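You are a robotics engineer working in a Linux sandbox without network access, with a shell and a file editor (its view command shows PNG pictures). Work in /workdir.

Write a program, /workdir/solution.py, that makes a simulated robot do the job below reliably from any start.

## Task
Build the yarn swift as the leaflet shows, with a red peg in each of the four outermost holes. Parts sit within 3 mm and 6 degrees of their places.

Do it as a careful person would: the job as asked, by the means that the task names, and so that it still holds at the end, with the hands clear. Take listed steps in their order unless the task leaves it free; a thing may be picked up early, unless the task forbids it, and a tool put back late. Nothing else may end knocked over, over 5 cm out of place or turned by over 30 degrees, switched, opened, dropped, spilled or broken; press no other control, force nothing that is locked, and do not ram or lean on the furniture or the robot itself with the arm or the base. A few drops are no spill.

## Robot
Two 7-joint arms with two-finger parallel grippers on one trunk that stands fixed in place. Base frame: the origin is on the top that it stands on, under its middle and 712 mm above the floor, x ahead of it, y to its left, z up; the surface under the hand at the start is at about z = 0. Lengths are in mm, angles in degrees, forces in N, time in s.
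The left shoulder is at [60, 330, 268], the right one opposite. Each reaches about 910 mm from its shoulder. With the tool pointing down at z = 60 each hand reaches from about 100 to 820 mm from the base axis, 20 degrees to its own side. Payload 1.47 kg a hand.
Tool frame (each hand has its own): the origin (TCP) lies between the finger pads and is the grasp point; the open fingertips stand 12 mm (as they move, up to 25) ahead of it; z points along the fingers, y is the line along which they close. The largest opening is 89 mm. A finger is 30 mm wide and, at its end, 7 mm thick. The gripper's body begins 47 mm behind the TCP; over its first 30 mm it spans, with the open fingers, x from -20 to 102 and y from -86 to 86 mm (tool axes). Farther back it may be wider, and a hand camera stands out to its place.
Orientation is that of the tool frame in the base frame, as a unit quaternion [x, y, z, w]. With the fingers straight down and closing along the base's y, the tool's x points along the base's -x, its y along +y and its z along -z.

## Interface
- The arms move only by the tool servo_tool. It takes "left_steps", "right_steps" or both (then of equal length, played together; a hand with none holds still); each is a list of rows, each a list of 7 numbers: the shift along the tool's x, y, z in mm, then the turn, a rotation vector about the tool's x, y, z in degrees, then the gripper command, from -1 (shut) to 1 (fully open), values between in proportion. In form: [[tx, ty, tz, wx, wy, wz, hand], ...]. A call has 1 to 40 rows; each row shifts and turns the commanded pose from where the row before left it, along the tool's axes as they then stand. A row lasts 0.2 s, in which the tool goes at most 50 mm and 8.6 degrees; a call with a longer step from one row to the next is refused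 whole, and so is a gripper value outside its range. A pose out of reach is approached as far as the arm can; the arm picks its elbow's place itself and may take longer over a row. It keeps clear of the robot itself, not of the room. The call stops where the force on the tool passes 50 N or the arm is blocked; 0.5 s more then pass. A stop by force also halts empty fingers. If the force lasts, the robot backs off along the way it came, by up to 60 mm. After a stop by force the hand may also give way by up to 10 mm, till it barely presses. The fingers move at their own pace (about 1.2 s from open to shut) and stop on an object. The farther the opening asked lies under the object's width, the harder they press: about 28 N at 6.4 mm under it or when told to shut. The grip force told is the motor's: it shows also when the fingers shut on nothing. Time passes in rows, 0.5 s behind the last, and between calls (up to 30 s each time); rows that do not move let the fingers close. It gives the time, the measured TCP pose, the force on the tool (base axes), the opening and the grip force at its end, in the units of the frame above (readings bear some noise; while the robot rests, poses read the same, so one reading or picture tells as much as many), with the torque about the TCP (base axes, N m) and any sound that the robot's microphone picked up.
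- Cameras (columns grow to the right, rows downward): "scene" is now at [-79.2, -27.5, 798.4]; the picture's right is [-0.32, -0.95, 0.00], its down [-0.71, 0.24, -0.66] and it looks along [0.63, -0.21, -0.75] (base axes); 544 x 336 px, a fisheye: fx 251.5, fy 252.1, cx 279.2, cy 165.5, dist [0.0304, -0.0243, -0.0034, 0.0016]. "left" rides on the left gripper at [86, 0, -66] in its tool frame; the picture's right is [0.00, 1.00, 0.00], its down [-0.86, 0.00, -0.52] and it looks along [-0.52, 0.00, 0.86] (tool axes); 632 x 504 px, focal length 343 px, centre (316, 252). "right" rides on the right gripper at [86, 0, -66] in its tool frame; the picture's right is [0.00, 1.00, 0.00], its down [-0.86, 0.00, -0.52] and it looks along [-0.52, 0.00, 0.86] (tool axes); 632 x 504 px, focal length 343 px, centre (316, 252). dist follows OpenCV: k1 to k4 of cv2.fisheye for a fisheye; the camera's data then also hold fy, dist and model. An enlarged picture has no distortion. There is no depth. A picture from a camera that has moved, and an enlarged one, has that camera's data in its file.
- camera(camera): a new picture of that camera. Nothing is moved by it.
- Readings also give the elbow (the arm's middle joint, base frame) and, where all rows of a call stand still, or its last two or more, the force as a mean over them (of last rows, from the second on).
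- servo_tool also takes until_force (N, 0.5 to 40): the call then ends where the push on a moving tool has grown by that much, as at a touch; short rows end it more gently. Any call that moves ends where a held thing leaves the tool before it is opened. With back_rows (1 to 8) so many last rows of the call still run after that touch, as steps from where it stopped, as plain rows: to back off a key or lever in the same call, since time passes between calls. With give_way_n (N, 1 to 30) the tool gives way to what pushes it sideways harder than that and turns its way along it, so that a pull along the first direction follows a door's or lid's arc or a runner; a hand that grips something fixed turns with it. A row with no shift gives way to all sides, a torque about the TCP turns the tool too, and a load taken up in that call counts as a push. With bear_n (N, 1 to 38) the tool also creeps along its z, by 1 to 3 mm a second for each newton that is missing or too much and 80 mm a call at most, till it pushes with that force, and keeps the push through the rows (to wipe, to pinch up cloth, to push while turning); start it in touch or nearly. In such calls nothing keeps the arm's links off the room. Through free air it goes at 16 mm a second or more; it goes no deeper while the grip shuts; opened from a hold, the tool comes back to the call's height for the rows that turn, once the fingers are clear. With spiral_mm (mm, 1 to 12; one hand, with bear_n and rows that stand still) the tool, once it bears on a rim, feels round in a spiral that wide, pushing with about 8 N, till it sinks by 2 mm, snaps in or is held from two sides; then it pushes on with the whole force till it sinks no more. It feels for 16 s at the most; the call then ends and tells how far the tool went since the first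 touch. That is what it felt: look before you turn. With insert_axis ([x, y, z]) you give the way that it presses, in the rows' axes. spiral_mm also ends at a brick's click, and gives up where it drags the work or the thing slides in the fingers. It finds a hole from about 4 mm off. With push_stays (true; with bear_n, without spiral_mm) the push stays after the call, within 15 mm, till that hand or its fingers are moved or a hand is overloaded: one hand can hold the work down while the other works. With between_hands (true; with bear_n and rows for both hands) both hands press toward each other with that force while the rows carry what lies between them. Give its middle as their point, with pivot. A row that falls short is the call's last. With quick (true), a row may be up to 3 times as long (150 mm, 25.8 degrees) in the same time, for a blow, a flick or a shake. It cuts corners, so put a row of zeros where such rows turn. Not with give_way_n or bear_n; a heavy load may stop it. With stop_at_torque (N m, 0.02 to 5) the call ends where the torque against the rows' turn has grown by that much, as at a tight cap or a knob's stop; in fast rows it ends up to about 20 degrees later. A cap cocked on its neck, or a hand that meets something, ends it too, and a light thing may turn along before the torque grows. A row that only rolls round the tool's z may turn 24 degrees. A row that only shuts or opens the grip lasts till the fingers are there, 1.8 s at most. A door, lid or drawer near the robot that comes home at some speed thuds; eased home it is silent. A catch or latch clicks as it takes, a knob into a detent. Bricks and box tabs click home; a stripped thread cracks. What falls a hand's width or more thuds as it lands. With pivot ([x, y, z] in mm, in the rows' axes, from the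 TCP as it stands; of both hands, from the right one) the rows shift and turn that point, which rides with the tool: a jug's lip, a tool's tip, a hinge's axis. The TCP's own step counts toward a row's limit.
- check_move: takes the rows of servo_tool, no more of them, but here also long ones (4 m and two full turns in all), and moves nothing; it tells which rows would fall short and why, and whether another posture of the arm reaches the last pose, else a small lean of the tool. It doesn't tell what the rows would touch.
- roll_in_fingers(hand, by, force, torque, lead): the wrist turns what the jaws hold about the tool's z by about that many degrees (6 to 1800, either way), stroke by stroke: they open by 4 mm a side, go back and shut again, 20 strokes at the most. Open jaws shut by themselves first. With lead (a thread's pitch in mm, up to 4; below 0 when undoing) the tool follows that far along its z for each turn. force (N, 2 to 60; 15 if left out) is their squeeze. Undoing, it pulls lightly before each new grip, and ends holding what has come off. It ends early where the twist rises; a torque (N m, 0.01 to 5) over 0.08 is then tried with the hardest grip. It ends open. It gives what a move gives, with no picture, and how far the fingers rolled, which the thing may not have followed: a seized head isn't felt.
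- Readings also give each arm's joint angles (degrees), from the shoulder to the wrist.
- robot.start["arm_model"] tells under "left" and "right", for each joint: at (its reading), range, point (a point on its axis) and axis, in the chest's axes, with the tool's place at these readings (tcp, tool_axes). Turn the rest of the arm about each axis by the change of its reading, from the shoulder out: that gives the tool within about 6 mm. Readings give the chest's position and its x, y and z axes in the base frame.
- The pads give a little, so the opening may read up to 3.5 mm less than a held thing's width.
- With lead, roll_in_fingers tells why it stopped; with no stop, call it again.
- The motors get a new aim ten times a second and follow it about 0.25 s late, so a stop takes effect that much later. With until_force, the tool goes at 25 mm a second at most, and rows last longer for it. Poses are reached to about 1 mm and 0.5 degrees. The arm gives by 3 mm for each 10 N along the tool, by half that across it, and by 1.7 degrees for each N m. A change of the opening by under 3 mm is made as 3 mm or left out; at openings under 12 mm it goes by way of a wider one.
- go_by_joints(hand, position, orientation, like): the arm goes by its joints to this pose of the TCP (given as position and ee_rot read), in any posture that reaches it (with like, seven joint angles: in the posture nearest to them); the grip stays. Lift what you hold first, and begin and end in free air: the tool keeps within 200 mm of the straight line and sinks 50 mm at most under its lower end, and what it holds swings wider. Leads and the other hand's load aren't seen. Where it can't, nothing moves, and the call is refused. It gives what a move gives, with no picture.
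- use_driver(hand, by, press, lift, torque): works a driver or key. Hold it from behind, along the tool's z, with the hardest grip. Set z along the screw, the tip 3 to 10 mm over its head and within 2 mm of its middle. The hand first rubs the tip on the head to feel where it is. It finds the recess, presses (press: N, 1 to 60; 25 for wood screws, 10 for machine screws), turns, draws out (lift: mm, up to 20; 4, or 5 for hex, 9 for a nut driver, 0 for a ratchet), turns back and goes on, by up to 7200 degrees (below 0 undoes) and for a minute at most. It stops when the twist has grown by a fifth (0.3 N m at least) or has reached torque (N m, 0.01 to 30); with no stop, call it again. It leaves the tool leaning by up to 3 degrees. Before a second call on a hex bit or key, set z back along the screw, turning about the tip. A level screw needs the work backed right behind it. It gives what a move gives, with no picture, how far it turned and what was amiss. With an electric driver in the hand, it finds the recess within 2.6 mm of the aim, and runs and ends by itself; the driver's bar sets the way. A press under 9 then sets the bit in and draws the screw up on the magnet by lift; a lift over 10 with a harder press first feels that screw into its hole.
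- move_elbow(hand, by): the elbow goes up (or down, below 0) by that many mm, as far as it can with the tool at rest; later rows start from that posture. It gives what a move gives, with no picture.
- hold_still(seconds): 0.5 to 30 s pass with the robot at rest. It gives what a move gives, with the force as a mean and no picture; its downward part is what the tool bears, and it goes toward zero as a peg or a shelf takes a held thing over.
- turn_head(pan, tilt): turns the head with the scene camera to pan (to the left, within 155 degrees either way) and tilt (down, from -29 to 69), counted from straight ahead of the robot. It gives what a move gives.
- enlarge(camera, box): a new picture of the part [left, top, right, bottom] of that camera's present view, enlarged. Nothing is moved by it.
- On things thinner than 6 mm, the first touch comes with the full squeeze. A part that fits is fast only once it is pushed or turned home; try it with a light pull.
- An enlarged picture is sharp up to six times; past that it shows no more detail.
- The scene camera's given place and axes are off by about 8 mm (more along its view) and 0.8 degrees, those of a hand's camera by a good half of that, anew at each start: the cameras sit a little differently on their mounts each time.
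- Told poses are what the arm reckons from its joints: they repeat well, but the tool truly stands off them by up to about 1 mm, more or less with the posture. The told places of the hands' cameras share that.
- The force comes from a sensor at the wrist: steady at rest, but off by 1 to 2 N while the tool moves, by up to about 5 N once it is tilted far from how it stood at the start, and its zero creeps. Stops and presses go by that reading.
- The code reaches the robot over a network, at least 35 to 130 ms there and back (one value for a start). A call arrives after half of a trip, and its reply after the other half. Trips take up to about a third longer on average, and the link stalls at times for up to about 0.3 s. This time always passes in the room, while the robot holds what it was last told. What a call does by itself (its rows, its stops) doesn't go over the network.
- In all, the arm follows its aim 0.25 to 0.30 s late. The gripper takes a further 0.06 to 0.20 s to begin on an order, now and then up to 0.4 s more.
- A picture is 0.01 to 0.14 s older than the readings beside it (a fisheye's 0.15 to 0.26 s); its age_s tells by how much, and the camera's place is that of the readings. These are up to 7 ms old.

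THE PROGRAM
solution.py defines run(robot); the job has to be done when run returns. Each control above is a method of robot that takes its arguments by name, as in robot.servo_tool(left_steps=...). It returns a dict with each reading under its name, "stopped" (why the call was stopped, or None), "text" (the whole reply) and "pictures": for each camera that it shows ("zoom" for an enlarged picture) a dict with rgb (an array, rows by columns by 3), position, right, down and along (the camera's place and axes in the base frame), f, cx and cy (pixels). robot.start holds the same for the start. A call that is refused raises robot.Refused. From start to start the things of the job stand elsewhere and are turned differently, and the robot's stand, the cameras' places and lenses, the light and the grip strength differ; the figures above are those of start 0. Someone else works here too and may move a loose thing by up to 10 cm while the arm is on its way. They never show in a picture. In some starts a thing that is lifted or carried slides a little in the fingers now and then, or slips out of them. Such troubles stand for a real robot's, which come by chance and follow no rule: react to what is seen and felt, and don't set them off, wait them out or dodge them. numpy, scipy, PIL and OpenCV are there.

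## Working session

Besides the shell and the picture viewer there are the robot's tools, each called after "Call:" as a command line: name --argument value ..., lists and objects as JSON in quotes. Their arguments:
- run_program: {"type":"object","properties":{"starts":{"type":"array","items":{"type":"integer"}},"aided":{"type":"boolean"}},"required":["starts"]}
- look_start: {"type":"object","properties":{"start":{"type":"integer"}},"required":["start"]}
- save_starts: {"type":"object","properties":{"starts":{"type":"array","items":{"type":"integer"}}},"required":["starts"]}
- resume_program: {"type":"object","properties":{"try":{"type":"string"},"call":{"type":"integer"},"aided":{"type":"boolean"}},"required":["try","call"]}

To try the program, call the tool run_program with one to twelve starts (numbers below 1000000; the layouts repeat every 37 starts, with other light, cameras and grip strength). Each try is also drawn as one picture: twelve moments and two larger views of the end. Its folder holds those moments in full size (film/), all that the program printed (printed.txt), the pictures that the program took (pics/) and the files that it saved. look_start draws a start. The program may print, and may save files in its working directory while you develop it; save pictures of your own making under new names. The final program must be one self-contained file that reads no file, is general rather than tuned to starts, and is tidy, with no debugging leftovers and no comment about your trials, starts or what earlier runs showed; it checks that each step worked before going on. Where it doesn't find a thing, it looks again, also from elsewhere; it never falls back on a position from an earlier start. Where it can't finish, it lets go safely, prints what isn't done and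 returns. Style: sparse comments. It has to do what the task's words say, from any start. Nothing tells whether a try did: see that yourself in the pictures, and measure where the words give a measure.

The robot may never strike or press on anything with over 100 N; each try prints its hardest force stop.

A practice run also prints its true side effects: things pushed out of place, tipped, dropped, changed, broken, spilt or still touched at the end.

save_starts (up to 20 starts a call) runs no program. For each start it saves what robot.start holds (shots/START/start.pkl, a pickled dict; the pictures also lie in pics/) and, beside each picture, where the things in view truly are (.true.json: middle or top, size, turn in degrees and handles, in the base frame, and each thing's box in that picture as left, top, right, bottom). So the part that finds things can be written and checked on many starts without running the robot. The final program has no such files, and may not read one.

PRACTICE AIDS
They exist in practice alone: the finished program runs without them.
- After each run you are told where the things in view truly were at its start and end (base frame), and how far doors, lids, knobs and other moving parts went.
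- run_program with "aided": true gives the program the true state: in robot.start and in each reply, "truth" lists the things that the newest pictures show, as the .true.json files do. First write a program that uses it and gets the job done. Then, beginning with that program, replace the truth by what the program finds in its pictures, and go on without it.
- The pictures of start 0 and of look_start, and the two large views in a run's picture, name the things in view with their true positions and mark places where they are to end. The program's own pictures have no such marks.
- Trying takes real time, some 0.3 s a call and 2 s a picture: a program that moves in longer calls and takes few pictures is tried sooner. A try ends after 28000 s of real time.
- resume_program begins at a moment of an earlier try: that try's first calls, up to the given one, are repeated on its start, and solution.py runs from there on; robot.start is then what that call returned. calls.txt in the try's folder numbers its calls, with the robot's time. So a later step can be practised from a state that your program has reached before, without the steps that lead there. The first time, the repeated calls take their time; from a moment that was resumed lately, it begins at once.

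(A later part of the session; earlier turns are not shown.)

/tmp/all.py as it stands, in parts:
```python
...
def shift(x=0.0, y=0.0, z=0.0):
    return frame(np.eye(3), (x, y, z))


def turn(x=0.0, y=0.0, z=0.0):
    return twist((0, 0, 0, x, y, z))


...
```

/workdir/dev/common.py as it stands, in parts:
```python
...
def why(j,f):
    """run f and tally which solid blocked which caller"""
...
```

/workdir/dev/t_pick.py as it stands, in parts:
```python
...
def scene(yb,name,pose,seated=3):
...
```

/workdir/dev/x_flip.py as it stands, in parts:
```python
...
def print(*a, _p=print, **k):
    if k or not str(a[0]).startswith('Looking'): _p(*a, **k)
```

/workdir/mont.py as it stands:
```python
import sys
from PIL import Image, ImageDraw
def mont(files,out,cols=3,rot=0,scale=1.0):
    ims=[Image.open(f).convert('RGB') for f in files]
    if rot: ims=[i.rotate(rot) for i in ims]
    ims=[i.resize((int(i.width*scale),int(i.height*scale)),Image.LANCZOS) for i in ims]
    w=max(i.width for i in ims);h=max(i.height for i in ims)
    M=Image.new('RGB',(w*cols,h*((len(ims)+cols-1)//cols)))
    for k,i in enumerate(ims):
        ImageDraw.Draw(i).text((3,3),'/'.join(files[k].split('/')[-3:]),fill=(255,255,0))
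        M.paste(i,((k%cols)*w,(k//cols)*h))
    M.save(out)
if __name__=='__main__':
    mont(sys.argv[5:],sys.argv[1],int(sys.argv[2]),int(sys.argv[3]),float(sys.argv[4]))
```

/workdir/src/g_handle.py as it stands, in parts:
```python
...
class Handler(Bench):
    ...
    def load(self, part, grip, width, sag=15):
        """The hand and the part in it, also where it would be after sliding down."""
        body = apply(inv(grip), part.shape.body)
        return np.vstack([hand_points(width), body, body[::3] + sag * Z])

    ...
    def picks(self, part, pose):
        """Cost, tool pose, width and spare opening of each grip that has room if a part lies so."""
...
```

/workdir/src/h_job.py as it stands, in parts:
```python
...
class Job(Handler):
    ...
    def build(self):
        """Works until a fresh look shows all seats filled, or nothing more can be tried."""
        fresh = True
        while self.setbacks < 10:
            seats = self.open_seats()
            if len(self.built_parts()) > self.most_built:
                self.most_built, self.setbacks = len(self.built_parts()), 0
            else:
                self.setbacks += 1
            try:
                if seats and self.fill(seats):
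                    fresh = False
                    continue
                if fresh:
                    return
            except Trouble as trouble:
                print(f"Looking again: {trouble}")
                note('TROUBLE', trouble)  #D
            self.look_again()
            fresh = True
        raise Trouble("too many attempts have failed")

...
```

View /workdir/runs/067_start141/film.png

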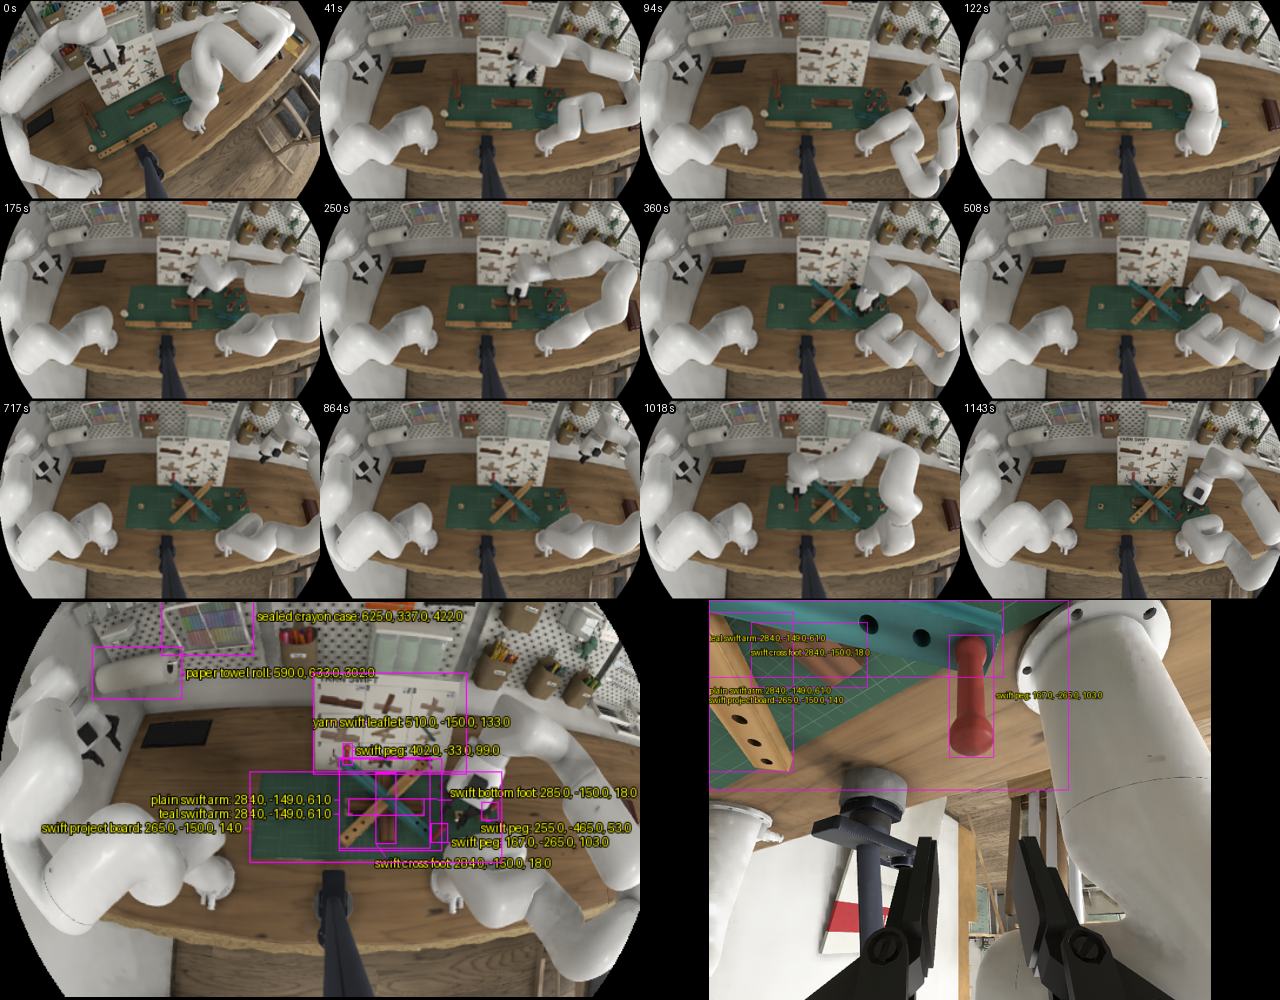

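```bash
cd /workdir && head -5 runs/067_start141/calls.txt | cut -c1-250; cat dev/recorder.py; ls runs/067_start141/pics | head -20
```

```text
1 1.5 s turn_head
2 2.6 s hold_still
3 2.7 s camera
4 10.8 s servo_tool
5 12.1 s servo_tool


# ================================================================ development only
import pickle, time, traceback
np.set_printoptions(precision=1, suppress=True, linewidth=200)
_LOG = open('log.txt', 'w')
_REC = open('views.pkl', 'wb')
_S = dict(truth={}, n=0, job=None, calls=0, t=0)
_NAMES = {'cross foot': 'swift cross foot', 'collar': 'swift collar', 'plain arm': 'plain swift arm', 'teal arm': 'teal swift arm',
          'peg': 'swift peg', 'spindle': 'swift spindle', 'bottom foot': 'swift bottom foot'}
def note(*a):
    print('[%d %.0f]' % (_S['calls'], _S['t']), *a, file=_LOG, flush=True)
def moved(a, b):
    return np.r_[b[:3, 3] - a[:3, 3], untwist(b @ inv(a))[3:]]
def truth(part, pose):
    c = [t for t in _S['truth'] or [] if t['name'] == _NAMES[part.name]]
    if not c or pose is None: return ''
    t = min(c, key=lambda t: norm(pose[:3, 3] - t['centre']))
    return 'T %s %s/%s e%s' % (t['centre'], t['yaw'], t['tilt'], np.round(pose[:3, 3] - t['centre'], 1))
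class _Robot:
    def __init__(s, r): s._r = r; s.start = r.start; s.Refused = r.Refused
    def __getattr__(s, name):
        f = getattr(s._r, name)
        def call(**kw):
            _S['calls'] += 1
            r = f(**kw)
            _S['t'] = r.get('t', _S['t'])
            if name == 'camera': _S['truth'] = r.get('truth')
            if name == 'check_move':
                if 'fall short' in r['text']: note('   .check', r['text'][:150])
            elif r.get('stopped') or r.get('heard') or 'out of reach' in r['text'] and name != 'move_elbow':
                h = _S['job'].arm.name if _S['job'].arm else 'right'
                note('   .%s' % name, r.get('stopped'), r.get('heard', ''), 'OUT OF REACH' * ('out of reach' in r['text']), r.get(h + '_position'), r.get(h + '_contact_force'), r.get(h + '_opening'))
            return r
        return call
_view = Arm.view
def _rec_view(self, picture):
    v = _view(self, picture); v.id = _S['n']; _S['n'] += 1
    j = _S['job']
    pickle.dump(dict(id=v.id, png=cv2.imencode('.png', v.rgb, [cv2.IMWRITE_PNG_COMPRESSION, 1])[1], pic={k: x for k, x in picture.items() if k != 'rgb'},
                     tool=self.pose, opening=self.opening, mount=self.mount_error.copy(), truth=_S['truth'], tint=getattr(j, 'tint', None), board=j.board,
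                     parts=[(p.name, p.pose) for p in j.parts], held=j.parts.index(j.held) if j.held else None, in_hand=getattr(j, 'in_hand', None), arm=self.name,
                     readings={k: x for k, x in self.readings.items() if k not in ('pictures', 'truth', 'text')}), _REC)
    _REC.flush()
    return v
Arm.view = _rec_view
_init = Job.__init__
def _job_init(self, robot):
    _init(self, robot); _S['job'] = self
Job.__init__ = _job_init
_run = run
def run(robot):
    t0, c0 = time.time(), time.process_time()
    try:
        _run(_Robot(robot))
    except Exception:
        note('CRASH', traceback.format_exc()); print('CRASH', traceback.format_exc()[-200:])
    note('real %.0f cpu %.0f pictures %d' % (time.time() - t0, time.process_time() - c0, _S['n']))
000_left.json
000_left.png
000_right.json
000_right.png
000_scene.json
000_scene.png
003_scene.json
003_scene.png
011_right.json
011_right.png
014_right.json
014_right.png
018_right.json
018_right.png
021_right.json
021_right.png
025_right.json
025_right.png
030_right.json
030_right.png
```

```bash
cd /workdir; python - <<'E'
import json,glob,os,re
import numpy as np
d='runs/067_start141'
calls={int(l.split()[0]):l.strip() for l in open(d+'/calls.txt')}
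out=[]
for f in sorted(glob.glob(d+'/pics/*_right.json'), key=lambda f:int(os.path.basename(f).split('_')[0])):
    n=int(os.path.basename(f).split('_')[0]); j=json.load(open(f))
    if n>170: out.append('%d/%s:%s'%(n,calls[n].split()[1].split('.')[0],','.join('%d'%v for v in j['position'])))
print(' '.join(out))
print(j)
E
```

```text
Traceback (most recent call last):
  File "<stdin>", line 8, in <module>
KeyError: 669
```

```bash
cd /workdir && tail -3 runs/067_start141/calls.txt; awk '{print $4}' runs/067_start141/calls.txt | sort | uniq -c; ls runs/067_start141/pics | tail -4; python - <<'E'
import json,glob,os,re
d='runs/067_start141'
out=[]
for f in sorted(glob.glob(d+'/pics/*_right.json'), key=lambda f:int(os.path.basename(f).split('_')[0])):
    n=int(os.path.basename(f).split('_')[0]); j=json.load(open(f))
    if n>170: out.append('%d:%s'%(n,','.join('%d'%v for v in j['position'])))
print(' '.join(out))
print(j)
E
```

```text
666 1140.7 s move_elbow
667 1142.2 s servo_tool
668 1143.2 s move_elbow
    148 camera
    111 check_move
    104 enlarge
      4 go_by_joints
      1 hold_still
     15 move_elbow
    284 servo_tool
      1 turn_head
717_right.json
717_right.png
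718_zoom.json
718_zoom.png
172:310,235,163 175:310,232,120 180:309,227,110 185:381,-177,198 188:382,-177,174 191:382,-176,173 195:383,-176,102 199:383,-176,162 206:151,171,177 210:151,169,140 215:149,169,130 219:371,-239,222 223:372,-238,195 226:372,-239,145 230:371,-239,204 238:147,-598,158 241:146,-600,118 246:145,-600,108 252:385,-51,201 255:384,-49,174 258:384,-49,123 262:383,-50,181 270:350,-407,204 273:352,-407,167 278:351,-407,172 283:256,-216,220 286:257,-215,196 289:258,-215,195 294:258,-214,184 298:258,-214,176 302:259,-215,173 306:259,-215,175 310:258,-215,234 318:431,-378,231 321:432,-381,192 326:431,-380,197 330:460,29,245 333:462,30,216 338:461,29,209 342:462,29,202 347:461,29,200 351:462,29,260 359:465,180,395 362:465,-40,395 365:465,-260,394 368:464,-480,395 372:349,-36,265 376:422,-133,266 382:291,-254,176 385:292,-255,137 391:291,-257,143 395:332,-165,342 412:381,-213,437 415:384,-212,395 424:382,-213,385 428:476,-42,245 431:476,-42,217 435:475,-42,208 438:486,-50,208 442:486,-50,202 445:486,-50,200 449:486,-50,200 452:486,-50,198 456:486,-50,258 468:467,179,395 471:467,-39,395 474:465,-260,395 477:465,-480,396 487:466,179,396 490:465,-40,395 493:466,-260,395 496:466,-481,396 506:466,179,396 509:463,-40,396 512:465,-260,396 515:466,-479,397 525:464,181,395 528:465,-40,396 531:465,-261,395 534:465,-479,395 549:466,179,395 552:465,-40,395 555:466,-260,396 558:466,-479,396 568:466,179,396 571:465,-39,395 574:465,-260,396 577:465,-480,395 580:344,-27,267 585:419,-123,266 596:465,179,396 599:464,-40,395 603:467,-260,395 606:465,-481,396 609:355,-30,267 613:430,-128,265 617:360,-26,266 621:434,-121,265 627:369,-222,215 630:368,-222,178 635:420,-252,166 640:395,53,123 643:396,54,98 646:395,54,93 650:396,53,152 657:325,57,177 660:326,58,137 665:325,58,127 669:328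,-171,339 686:345,-282,385 689:346,-283,343 697:346,-282,332 701:259,-320,191 704:260,-320,164 709:260,-321,156 713:260,-320,147 717:259,-320,207
{'position': [259.7, -320.7, 207.9], 'right': [-0.5049, -0.8631, -0.0032], 'down': [-0.4109, 0.2371, 0.8803], 'along': [-0.7591, 0.4458, -0.4745], 'f': 342.8, 'cx': 316.0, 'cy': 252.0, 'age_s': 0.026}
```

```bash
cd /workdir && P=runs/067_start141/pics; python mont.py /tmp/m.png 4 0 0.55 $P/306_right.png $P/310_right.png $P/330_right.png $P/338_right.png $P/342_right.png $P/347_right.png $P/351_right.png $P/362_right.png $P/365_right.png $P/372_right.png $P/376_right.png $P/456_right.png
```

```text
(no output)
```

View /tmp/m.png

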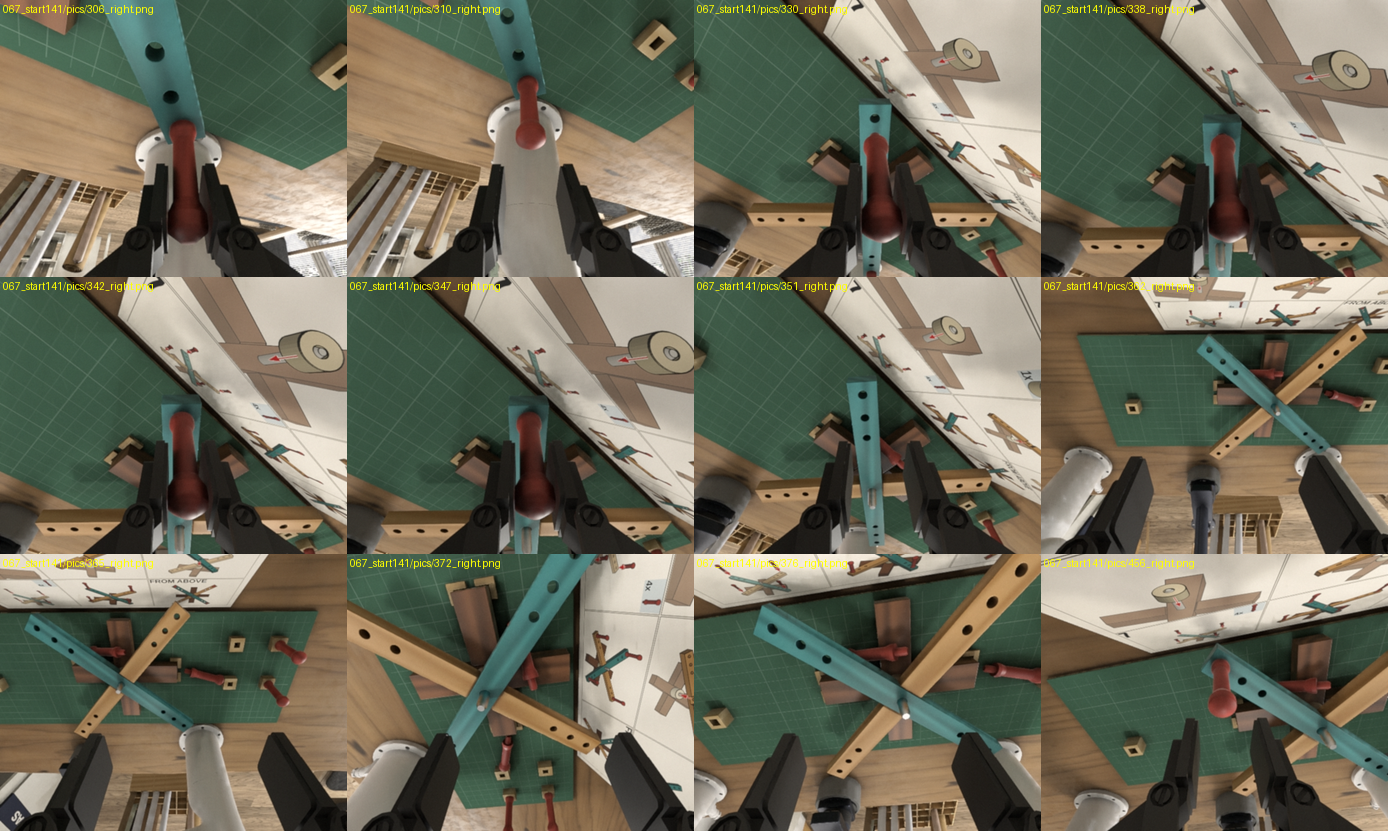

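View /workdir/runs/067_start143/film.png

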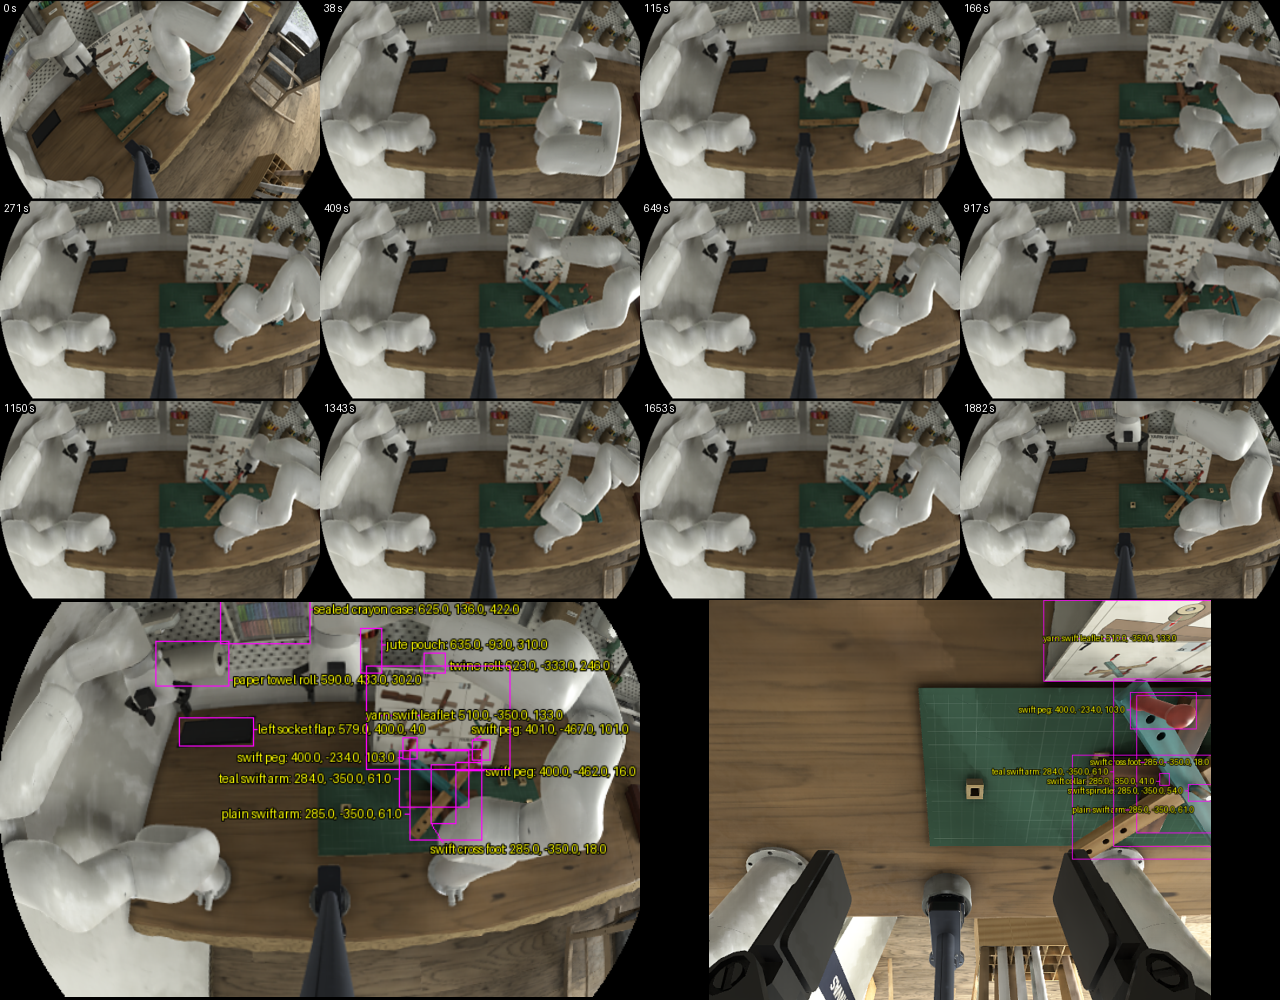

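```bash
cd /workdir; cat > dev/pp.py <<'E'
import json,glob,os,sys
d='runs/'+sys.argv[1]; a=int(sys.argv[2]); b=int(sys.argv[3])
out=[]
fs=glob.glob(d+'/pics/*_right.json')+glob.glob(d+'/pics/*_left.json')
for f in sorted(fs, key=lambda f:int(os.path.basename(f).split('_')[0])):
    n=int(os.path.basename(f).split('_')[0]); j=json.load(open(f))
    if a<=n<=b: out.append('%d:%s'%(n,','.join('%d'%v for v in j['position'])))
print(' '.join(out))
E
python dev/pp.py 067_start143 30 760
```

```text
30:400,-352,265 34:258,-475,267 41:429,52,156 44:429,51,117 50:428,51,106 55:343,-350,132 58:342,-350,105 62:342,-350,77 66:342,-350,137 74:298,24,228 78:298,24,189 91:465,-20,396 94:464,-239,397 98:465,-461,395 101:465,-680,396 107:296,23,230 111:296,24,189 116:296,24,198 121:371,-350,204 124:369,-350,176 127:370,-350,153 132:370,-350,212 139:392,-474,181 143:393,-475,141 148:393,-475,129 153:345,-411,220 156:345,-412,195 160:346,-412,124 163:345,-411,124 167:345,-411,184 175:148,-29,178 178:148,-29,140 183:163,-3,128 188:370,-440,219 191:374,-437,194 194:375,-438,144 199:374,-438,202 206:111,-725,179 209:112,-726,139 215:112,-726,130 219:371,-260,222 223:377,-257,192 226:377,-257,142 230:377,-257,202 238:314,-640,233 241:315,-641,192 246:314,-641,196 257:466,-680,396 260:464,-461,396 263:464,-240,396 266:466,-20,396 272:387,-654,231 275:387,-655,192 280:386,-656,197 285:476,-189,244 288:476,-189,217 292:475,-190,209 297:476,-190,201 300:475,-190,199 304:476,-190,259 311:304,-751,206 314:304,-752,167 320:304,-753,172 324:238,-539,220 327:238,-539,193 332:238,-539,183 336:238,-539,176 340:238,-539,174 344:238,-539,174 347:238,-539,172 351:238,-539,232 359:387,-740,231 362:387,-740,192 367:386,-740,196 371:474,-510,244 374:473,-511,219 379:473,-511,209 383:473,-511,201 387:473,-511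,261 401:466,-711,394 404:465,-470,395 408:465,-229,395 411:465,9,395 414:457,-429,266 418:412,-542,265 422:458,-429,266 426:412,-543,266 433:460,-530,280 436:461,-529,239 442:460,-529,244 446:277,-663,197 449:276,-663,171 452:276,-662,170 455:276,-663,151 460:275,-663,210 467:473,-192,283 470:475,-193,242 476:475,-192,247 480:418,-622,197 483:421,-622,170 487:421,-623,172 490:420,-622,171 493:421,-623,152 497:420,-623,211 504:237,-540,253 507:235,-540,213 513:236,-539,219 517:305,-752,172 521:304,-752,146 524:305,-752,146 527:305,-752,127 531:305,-752,188 538:371,-263,226 541:372,-263,186 546:371,-263,212 551:414,-765,125 554:415,-766,96 557:416,-767,94 560:415,-766,95 563:415,-766,91 567:414,-766,149 573:465,-680,396 576:465,-460,396 579:466,-240,395 582:465,-20,396 588:372,-438,224 591:372,-440,185 596:370,-439,221 600:411,65,122 603:411,65,98 606:411,66,94 610:411,67,153 616:465,-20,396 620:466,-240,395 623:465,-460,395 626:466,-680,396 637:465,-680,395 640:465,-460,396 643:466,-240,395 646:466,-21,396 651:411,69,174 654:411,67,133 659:412,65,123 663:372,-438,224 666:374,-438,195 669:373,-438,195 673:372,-438,145 677:372,-438,204 684:411,-765,173 687:412,-765,133 692:411,-766,123 696:371,-262,220 699:373,-261,195 702:373,-262,145 706:373,-262,205 714:418,-622,232 717:419,-624,192 722:419,-623,196 726:474,-188,245 729:474,-190,218 732:475,-190,218 735:474,-190,218 738:474,-189,218 741:474,-191,218 745:473,-191,208 750:473,-191,201 754:474,-191,262
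```

```bash
cd /workdir && P=runs/067_start143/pics; python mont.py /tmp/m.png 3 0 0.7 $P/246_right.png $P/260_right.png $P/414_right.png $P/576_right.png $P/623_right.png $P/640_right.png
```

```text
(no output)
```

View /tmp/m.png

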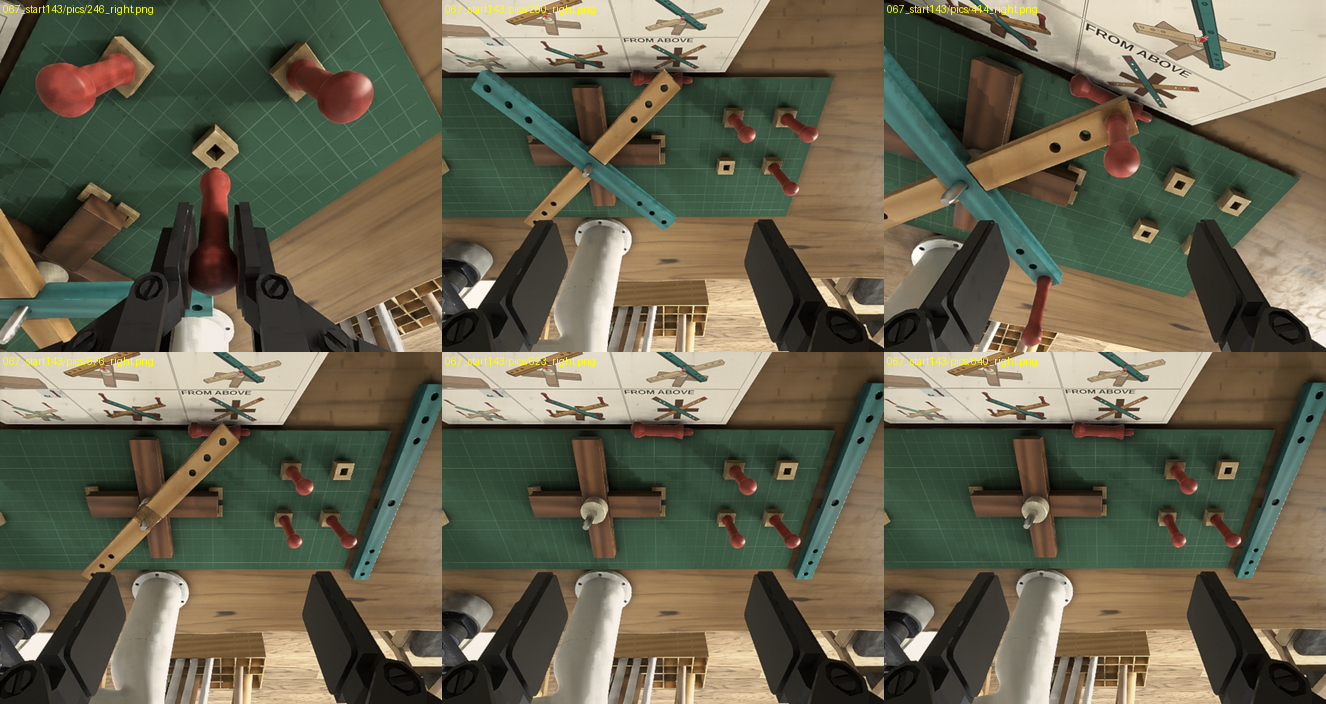

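View /workdir/runs/067_start137/film.png

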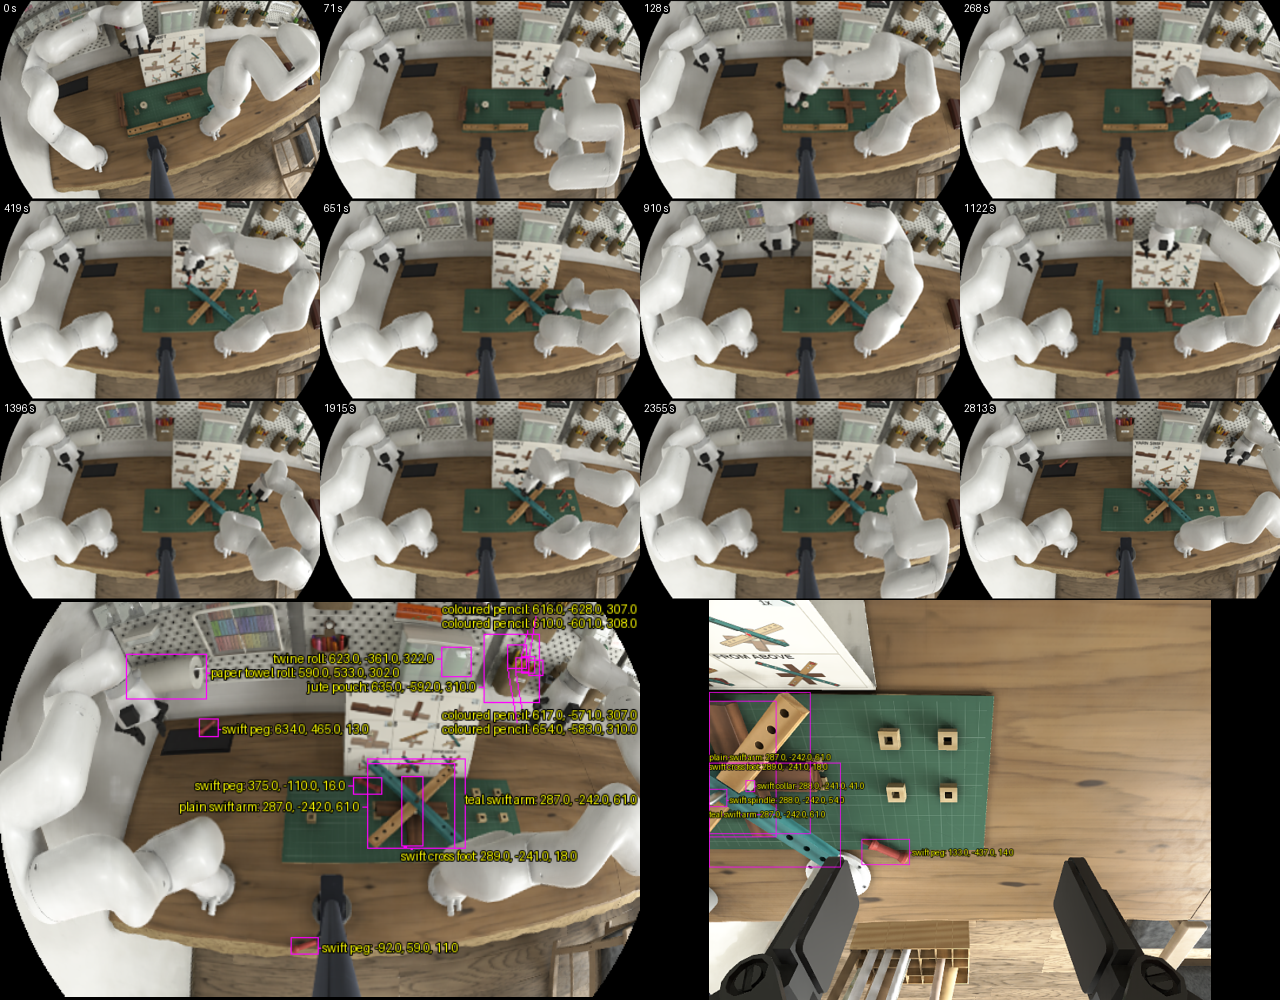

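```bash
cd /workdir; python dev/pp.py 067_start137 30 700
```

```text
30:385,-230,266 34:275,-397,265 41:429,171,173 44:430,163,134 50:430,154,124 55:414,-249,153 58:414,-249,125 62:412,-249,127 65:413,-249,98 70:414,-249,158 84:299,124,229 88:298,125,189 101:466,80,395 104:465,-139,395 107:465,-360,396 111:465,-580,396 117:298,126,228 120:297,125,189 126:297,125,199 130:370,-227,201 133:369,-228,180 137:368,-227,156 141:368,-228,216 149:291,87,180 152:294,89,139 160:466,81,395 163:465,-140,394 166:466,-359,396 169:467,-579,396 181:267,79,181 184:269,80,140 190:270,80,130 194:366,-227,221 197:367,-227,200 201:367,-226,129 205:367,-226,190 212:148,70,179 216:148,71,139 221:150,70,128 225:372,-337,222 229:377,-342,191 232:376,-341,190 235:377,-342,191 238:376,-341,191 241:376,-342,141 246:376,-342,201 253:204,-696,179 256:205,-695,138 262:217,-702,129 267:404,-129,222 270:405,-130,195 274:406,-130,145 278:405,-130,204 285:313,-541,229 288:315,-540,193 294:314,-540,196 298:476,-91,242 301:474,-90,218 306:473,-90,209 311:473,-90,201 315:474,-90,200 319:474,-90,259 327:397,-573,179 330:398,-573,139 335:397,-572,144 339:244,-442,192 343:242,-441,167 347:242,-441,156 350:242,-441,151 353:242,-441,148 358:241,-441,209 365:316,-625,231 368:315,-626,191 373:315,-626,196 378:211,-57,241 381:212,-57,216 385:212,-57,206 389:212,-57,198 394:212,-57,258 401:385,-639,230 404:388,-640,191 409:387,-639,197 413:478,-409,245 417:476,-409,218 421:476,-409,208 427:476,-408,222 429:475,-408,222 433:315,-541,198 436:315,-540,171 439:316,-541,172 442:316,-541,152 446:315,-541,211 453:465,-581,396 456:464,-360,396 460:465,-139,395 463:466,79,395 468:287,-346,176 471:287,-347,137 477:285,-347,142 481:324,-163,342 498:306,-96,437 501:310,-97,397 509:309,-97,387 513:436,-55,244 516:436,-55,218 519:436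,-56,218 524:436,-56,209 527:431,-48,208 531:430,-48,203 534:429,-48,201 538:430,-48,261 611:359,-453,181 614:358,-451,139 619:358,-453,144 623:261,-312,192 626:263,-310,166 629:263,-310,165 634:263,-310,154 638:263,-310,148 641:263,-310,146 645:262,-310,206 651:464,-850,396 654:466,-609,396 657:465,-369,395 660:466,-129,394 663:466,109,396 673:464,-68,280 676:464,-71,239 682:464,-70,243 686:329,-523,194 689:330,-522,169 692:329,-522,170 695:329,-523,151 699:329,-523,210
```

```bash
cd /workdir && P=runs/067_start137/pics; ls $P | awk -F_ '$1>=412 && $1<=431' | grep png | tr '\n' ' '; python mont.py /tmp/m.png 3 0 0.7 $P/417_right.png $P/421_right.png $P/427_right.png $P/418_zoom.png $P/422_zoom.png $P/456_right.png; sed -n 385,412p runs/067_start137/calls.txt | tr '\n' ';'
```

```text
413_right.png 414_zoom.png 417_right.png 418_zoom.png 421_right.png 422_zoom.png 427_right.png 428_zoom.png 429_right.png 430_zoom.png 385 585.4 s servo_tool;386 585.5 s camera;387 585.6 s enlarge;388 586.3 s camera;389 586.4 s enlarge;390 586.7 s check_move;391 590.4 s servo_tool;392 590.5 s camera;393 590.6 s enlarge;394 593.5 s servo_tool;395 593.6 s camera;396 593.7 s enlarge;397 595.6 s servo_tool;398 595.7 s camera;399 595.8 s enlarge;400 599.2 s servo_tool;401 599.3 s camera;402 599.4 s enlarge;403 600.7 s servo_tool;404 602.6 s servo_tool;405 602.6 s camera;406 602.8 s enlarge;407 604.7 s servo_tool;408 605.8 s move_elbow;409 607.4 s servo_tool;410 607.5 s check_move;411 610.4 s servo_tool;412 610.5 s camera;
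```

View /tmp/m.png

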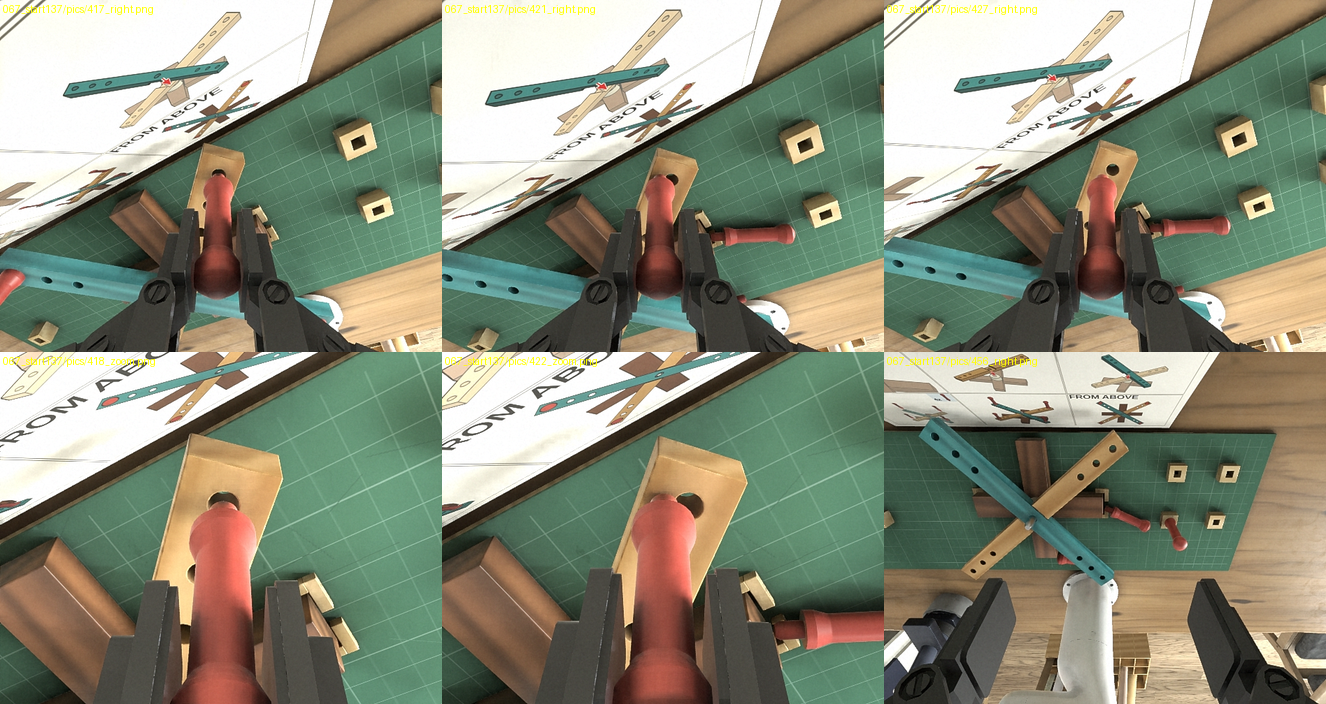

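```bash
cd /workdir; for r in 035 037 040 044 048 049 055 056 058 067; do for d in runs/${r}_start*; do n=$(grep -c "left the tool" $d/printed.txt); o=$(grep "Looking" $d/printed.txt | grep -v "left the tool" | sed 's/Looking again: //' | cut -c1-34 | tr '\n' ';'); if [ $n -gt 0 -o -n "$o" ]; then echo "${d#runs/} slips=$n $o"; fi; done; done; ls -d runs/{035,037,040,044,048,049,055,056,058,067}_start* | wc -l
```

```text
035_start20 slips=2 
035_start30 slips=0 the plain arm lies the other way u;the fingers met something above th;the peg sits too far askew in the ;
035_start33 slips=0 the swift isn't as it was seen;
035_start35 slips=1 
035_start36 slips=3 
037_start37 slips=2 
037_start44 slips=1 the collar isn't where it was seen;
037_start46 slips=0 the cross foot isn't where it was ;
037_start48 slips=0 the collar isn't where it was seen;
040_start55 slips=0 the plain arm lies the other way u;
040_start56 slips=0 the collar isn't where it was seen;
040_start58 slips=1 the fingers met something above th;the fingers met something above th;the fingers met something above th;the arm fell short;
040_start61 slips=1 
040_start62 slips=1 
044_start65 slips=0 the fingers didn't shut on what th;
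044_start70 slips=0 the cross foot isn't where it was ;the cross foot isn't where it was ;the cross foot isn't where it was ;
044_start71 slips=1 
044_start72 slips=0 the peg isn't where it was put;the swift isn't as it was seen;
044_start75 slips=1 the collar isn't where it was seen;
044_start84 slips=1 
048_start70 slips=2 
048_start77 slips=1 
048_start80 slips=3 
048_start82 slips=3 the spindle sits too far askew in ;the spindle lies the other way up;
048_start83 slips=1 the spindle isn't where it was see;the fingers didn't shut on what th;
048_start86 slips=2 
048_start88 slips=1 
049_start100 slips=1 
049_start89 slips=0 the collar isn't where it was seen;
049_start91 slips=1 the collar isn't where it was seen;
049_start94 slips=0 there is no way for the teal arm;
049_start97 slips=0 the peg isn't where it was put;
055_start102 slips=0 the collar isn't where it was seen;
055_start104 slips=0 there is no way to the collar;
055_start109 slips=2 the peg doesn't go in;the peg doesn't go in;the peg doesn't go in;
055_start111 slips=0 the cross foot isn't where it was ;there is no way for the plain arm;
056_start113 slips=0 the spindle can't be lined up;
056_start118 slips=1 the collar slipped out of the fing;
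058_start125 slips=2 
058_start132 slips=0 the fingers didn't shut on what th;
058_start133 slips=1 
067_start137 slips=4 the collar isn't where it was seen;the swift isn't as it was seen;stopped in row 2 (right hand): the;
067_start140 slips=0 the collar isn't where it was seen;
067_start141 slips=0 there is no way to the collar;the peg isn't where it was put;
067_start143 slips=3 
067_start144 slips=0 the fingers didn't shut on what th;
067_start145 slips=1 the collar isn't where it was seen;
067_start147 slips=0 the collar isn't where it was seen;
118
```

```bash
cd /workdir && cat dev/common.py dev/x_under.py dev/t_pick.py dev/x_drop.py; nproc
```

```text
import glob,pickle,sys,time,os
src=''.join(open(f).read() for f in sorted(glob.glob('/workdir/src/[a-y]_*.py')))
open('/tmp/all.py','w').write(src)
exec(compile(src,'/tmp/all.py','exec'))
def note(*a): print(*a)
np.set_printoptions(precision=2,suppress=True,linewidth=170)
def overlay(view,items,scale=2,crop=None):
    im=cv2.resize(view.rgb,None,fx=scale,fy=scale,interpolation=cv2.INTER_CUBIC)
    for it in items:
        shape,pose=it[:2]; others=it[2] if len(it)>2 else ()
        _,px,_,_=view.outline(shape,pose,others)
        for u in px:
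            cv2.circle(im,tuple(int(round(v*16)) for v in ((u+.5)*scale-.5)),14,(255,0,255),-1,cv2.LINE_AA,4)
    if crop is not None: im=im[int(crop[1]*scale):int(crop[3]*scale),int(crop[0]*scale):int(crop[2]*scale)]
    return im
def save(ims,name='/workdir/pics/a.png',cols=2):
    h=max(i.shape[0] for i in ims);w=max(i.shape[1] for i in ims)
    M=np.zeros((h*((len(ims)+cols-1)//cols),w*cols,3),'u1')
    for k,i in enumerate(ims): M[k//cols*h:k//cols*h+i.shape[0],k%cols*w:k%cols*w+i.shape[1]]=i
    cv2.imwrite(name,M[...,::-1])
SHAPES={'cross foot':CROSS_FOOT,'collar':COLLAR,'plain arm':PLAIN_ARM,'teal arm':TEAL_ARM,'peg':PEG,'spindle':SPINDLE,'bottom foot':BOTTOM_FOOT}
def moved(a, b): return np.r_[b[:3, 3] - a[:3, 3], untwist(b @ inv(a))[3:]]
def truth(*a): return ''
def load(run):
    f=open(glob.glob(f'/workdir/runs/{run}/views.pkl')[0],'rb'); R=[]
    try:
        while 1: R.append(pickle.load(f))
    except EOFError: pass
    return R
def mkview(r,mount=None):
    v=View(dict(r['pic'],rgb=cv2.imdecode(r['png'],1)),r['mount'] if mount is None else mount,r['tool'][:3,3],r['opening']); v.id=r['id']; return v
class FakeRobot:
    start=pickle.load(open('/workdir/shots/1/start.pkl','rb'))
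    class Refused(Exception): pass
    def check_move(s,**k): return dict(text='every row is in reach')
def mkjob(r):
    rob=FakeRobot(); j=Job(rob); rd=dict(r['readings']); j.arm=Arm(rob,r['arm'],rd); j.idle=Arm(rob,'left' if r['arm']=='right' else 'right',rd)
    j.arm.mount_error[:]=r['mount']; j.board=r['board']; j.tint=r['tint']; j.furnish()
    if hasattr(j,'list_parts'): j.list_parts()
    else: j.parts=[Part(n,SHAPES[n]) for n,_ in r['parts']]
    for p,(n,P) in zip(j.parts,r['parts']): p.pose=P
    if r['held'] is not None: j.held=j.parts[r['held']]; j.in_hand=r['in_hand']
    return j
import collections
def why(j,f):
    """run f and tally which solid blocked which caller"""
    global is_clear
    old=is_clear; C=collections.Counter(); od=Solid.distance; last=[0]
    def dist(s,p): last[0]=s; return od(s,p)
    def spy(*a):
        ok=old(*a)
        if not ok:
            fr=sys._getframe(1); s=last[0]
            C[(fr.f_code.co_name,fr.f_lineno,str(s.pose[:3,3].round()),str(s.half.round()))]+=1
        return ok
    is_clear=spy; Solid.distance=dist; t=time.time(); r=f(); is_clear=old; Solid.distance=od
    for k,n in C.most_common(int(os.environ.get("N",6))): print('   ',n,*k)
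    print('    %.1fs'%(time.time()-t),flush=True); return r


# resume on a built stack: preset its poses
_list_parts = Job.list_parts
def _preset(self):
    _list_parts(self)
    for seat, part in zip(self.stack, self.parts[1:]):
        part.pose = seat.pose
    for seat, part in zip(self.holes, self.parts[6:]):
        part.pose = seat.pose
Job.list_parts = _preset
_calibrate = Job.calibrate
def _lenient(self, views):
    global FAINT
    keep, FAINT = FAINT, 0.2
    try: return _calibrate(self, views)
    finally: FAINT = keep
Job.calibrate = _lenient
exec(open('/workdir/dev/common.py').read())
note=lambda *a:0
L=pickle.load(open('/workdir/dev/lying.pkl2','rb'))
if not os.path.exists('/tmp/bases.pkl'): pickle.dump({s:load(r)[-1] for s,r in((-1,'030_start7'),(1,'030_start10'))},open('/tmp/bases.pkl','wb'))
B=pickle.load(open('/tmp/bases.pkl','rb'))
def scene(yb,name,pose,seated=3):
    j=mkjob(B[np.sign(yb)]); j.board=shift(265,yb); j.furnish(); j.list_parts()
    j.parked=j.idle.pose
    if name=='spindle':
        j.parts[1].pose=j.stack[0].pose; p=j.spindle
    else:
        for q,s in zip(j.parts[1:],j.stack): q.pose=s.pose
        H=sorted(j.holes,key=lambda h:-norm(h.pose[:3,3]-pose[:3,3]))
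        for q,s in list(zip(j.parts[7:],H))[:seated]: q.pose=s.pose
        p=j.parts[6]
    p.pose=pose; return j,p
def ok(j,p): return any(j.way_out(p,pick,w) for _,pick,w,_ in itertools.islice(j.picks(p,p.pose),12))

# practice only: lets go of parts on the way, to exercise the recovery
_move = Arm.move
_D = dict(rng=None, seen={})
def _drop_move(self, poses, stride=45.0, touch=None):
    j = _S['job']
    if j.held is not None and self is j.arm and stride == 30 and id(j.held) not in _D['seen']:
        if _D['rng'] is None: _D['rng'] = np.random.default_rng(int(abs(self.mount_error[0]) * 1e6))
        _D['seen'][id(j.held)] = 1
        if _D['rng'].random() < 0.55:
            k = int(_D['rng'].integers(1, len(poses)))
            _move(self, poses[:k], 15)
            self.grip_command = float((self.opening + 14) / 44.5 - 1)
            with suppress(Trouble): _move(self, poses[k:k + 1], stride)
            self.set_fingers(0)
            note('DROP', j.held.name, self.pose[:3, 3])
            raise Trouble('test drop')
    return _move(self, poses, stride, touch)
Arm.move = _drop_move
def print(*a, _p=print, **k):
    if k or not str(a[0]).startswith('Looking'): _p(*a, **k)
2
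```

```bash
cd /workdir && cat dev/ed.py; cat > dev/callno.py <<'E'
import glob,os,sys
d='runs/'+sys.argv[1]
pics=sorted(int(os.path.basename(f).split('_')[0]) for f in glob.glob(d+'/pics/*.json') if not os.path.basename(f).startswith('000'))
calls=[l.split() for l in open(d+'/calls.txt') if l.split()[3] in('camera','enlarge')]
print(len(pics),len(calls))
for a in sys.argv[2:]: print(a,calls[pics.index(int(a))])
E
python dev/callno.py 067_start143 626 637 646 266; python dev/callno.py 067_start137 413 417 421 463;  python dev/callno.py 067_start141 330 333 338 342 347 351 368
cat > /tmp/t.py <<'E'
exec(open('/workdir/dev/t_pick.py').read())
for x,z in ((392,16.5),(396,16.5),(400,16.5),(404,16.5),(409.5,15.5)):
    j,p=scene(-350,'spindle',shift(x,-462,z)@turn(x=90))
    j.spindle.pose=j.stack[1].pose; p=j.parts[6]; p.pose=shift(x,-462,z)@turn(x=90)
    print(x, len(why(j,lambda:list(j.picks(p,p.pose)))))
E
N=3 python /tmp/t.py
```

```text
def sub(f,a,b,n=1):
    f='/workdir/src/'+[x for x in __import__('os').listdir('/workdir/src') if x.startswith(f+'_')][0] if len(f)==1 else f
    s=open(f).read(); assert s.count(a)>=1,(f,a); assert n==0 or s.count(a)==1,('many',f,a); open(f,'w').write(s.replace(a,b))
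def between(f,a,b,new):
    f='/workdir/src/'+[x for x in __import__('os').listdir('/workdir/src') if x.startswith(f+'_')][0] if len(f)==1 else f
    s=open(f).read(); i=s.index(a); j=s.index(b,i+1) if b else len(s); open(f,'w').write(s[:i]+new+s[j:])
566 566
626 ['581', '827.2', 's', 'camera']
637 ['591', '869.5', 's', 'camera']
646 ['600', '878.2', 's', 'camera']
266 ['236', '335.2', 's', 'camera']
580 580
413 ['374', '547.6', 's', 'camera']
417 ['377', '551.3', 's', 'camera']
421 ['381', '568.0', 's', 'camera']
463 ['421', '619.7', 's', 'camera']
252 252
330 ['295', '419.1', 's', 'camera']
333 ['298', '422.5', 's', 'camera']
338 ['302', '439.2', 's', 'camera']
342 ['306', '443.1', 's', 'camera']
347 ['311', '447.7', 's', 'camera']
351 ['315', '451.5', 's', 'camera']
368 ['331', '468.6', 's', 'camera']
    369 picks 1418 [ 488. -350.  130.] [  8. 213. 152.]
    267 is_clear 701 [ 488. -350.  130.] [  8. 213. 152.]
    235 picks 1413 [ 488. -350.  130.] [  8. 213. 152.]
    1.3s
392 65
    293 picks 1413 [ 488. -350.  130.] [  8. 213. 152.]
    232 picks 1418 [ 488. -350.  130.] [  8. 213. 152.]
    151 is_clear 701 [ 488. -350.  130.] [  8. 213. 152.]
    1.3s
396 68
    305 picks 1413 [ 488. -350.  130.] [  8. 213. 152.]
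    293 picks 1418 [ 488. -350.  130.] [  8. 213. 152.]
    200 is_clear 701 [ 488. -350.  130.] [  8. 213. 152.]
    1.1s
400 0
    388 picks 1413 [ 488. -350.  130.] [  8. 213. 152.]
    72 picks 1413 [   0.    0. -100.] [1500. 1500.  100.]
    32 picks 1418 [ 488. -350.  130.] [  8. 213. 152.]
    0.5s
404 0
    399 picks 1413 [ 488. -350.  130.] [  8. 213. 152.]
    72 picks 1413 [   0.    0. -100.] [1500. 1500.  100.]
    20 picks 1413 [ 265. -350.  -47.] [140. 380.  53.]
    0.4s
409.5 0
```

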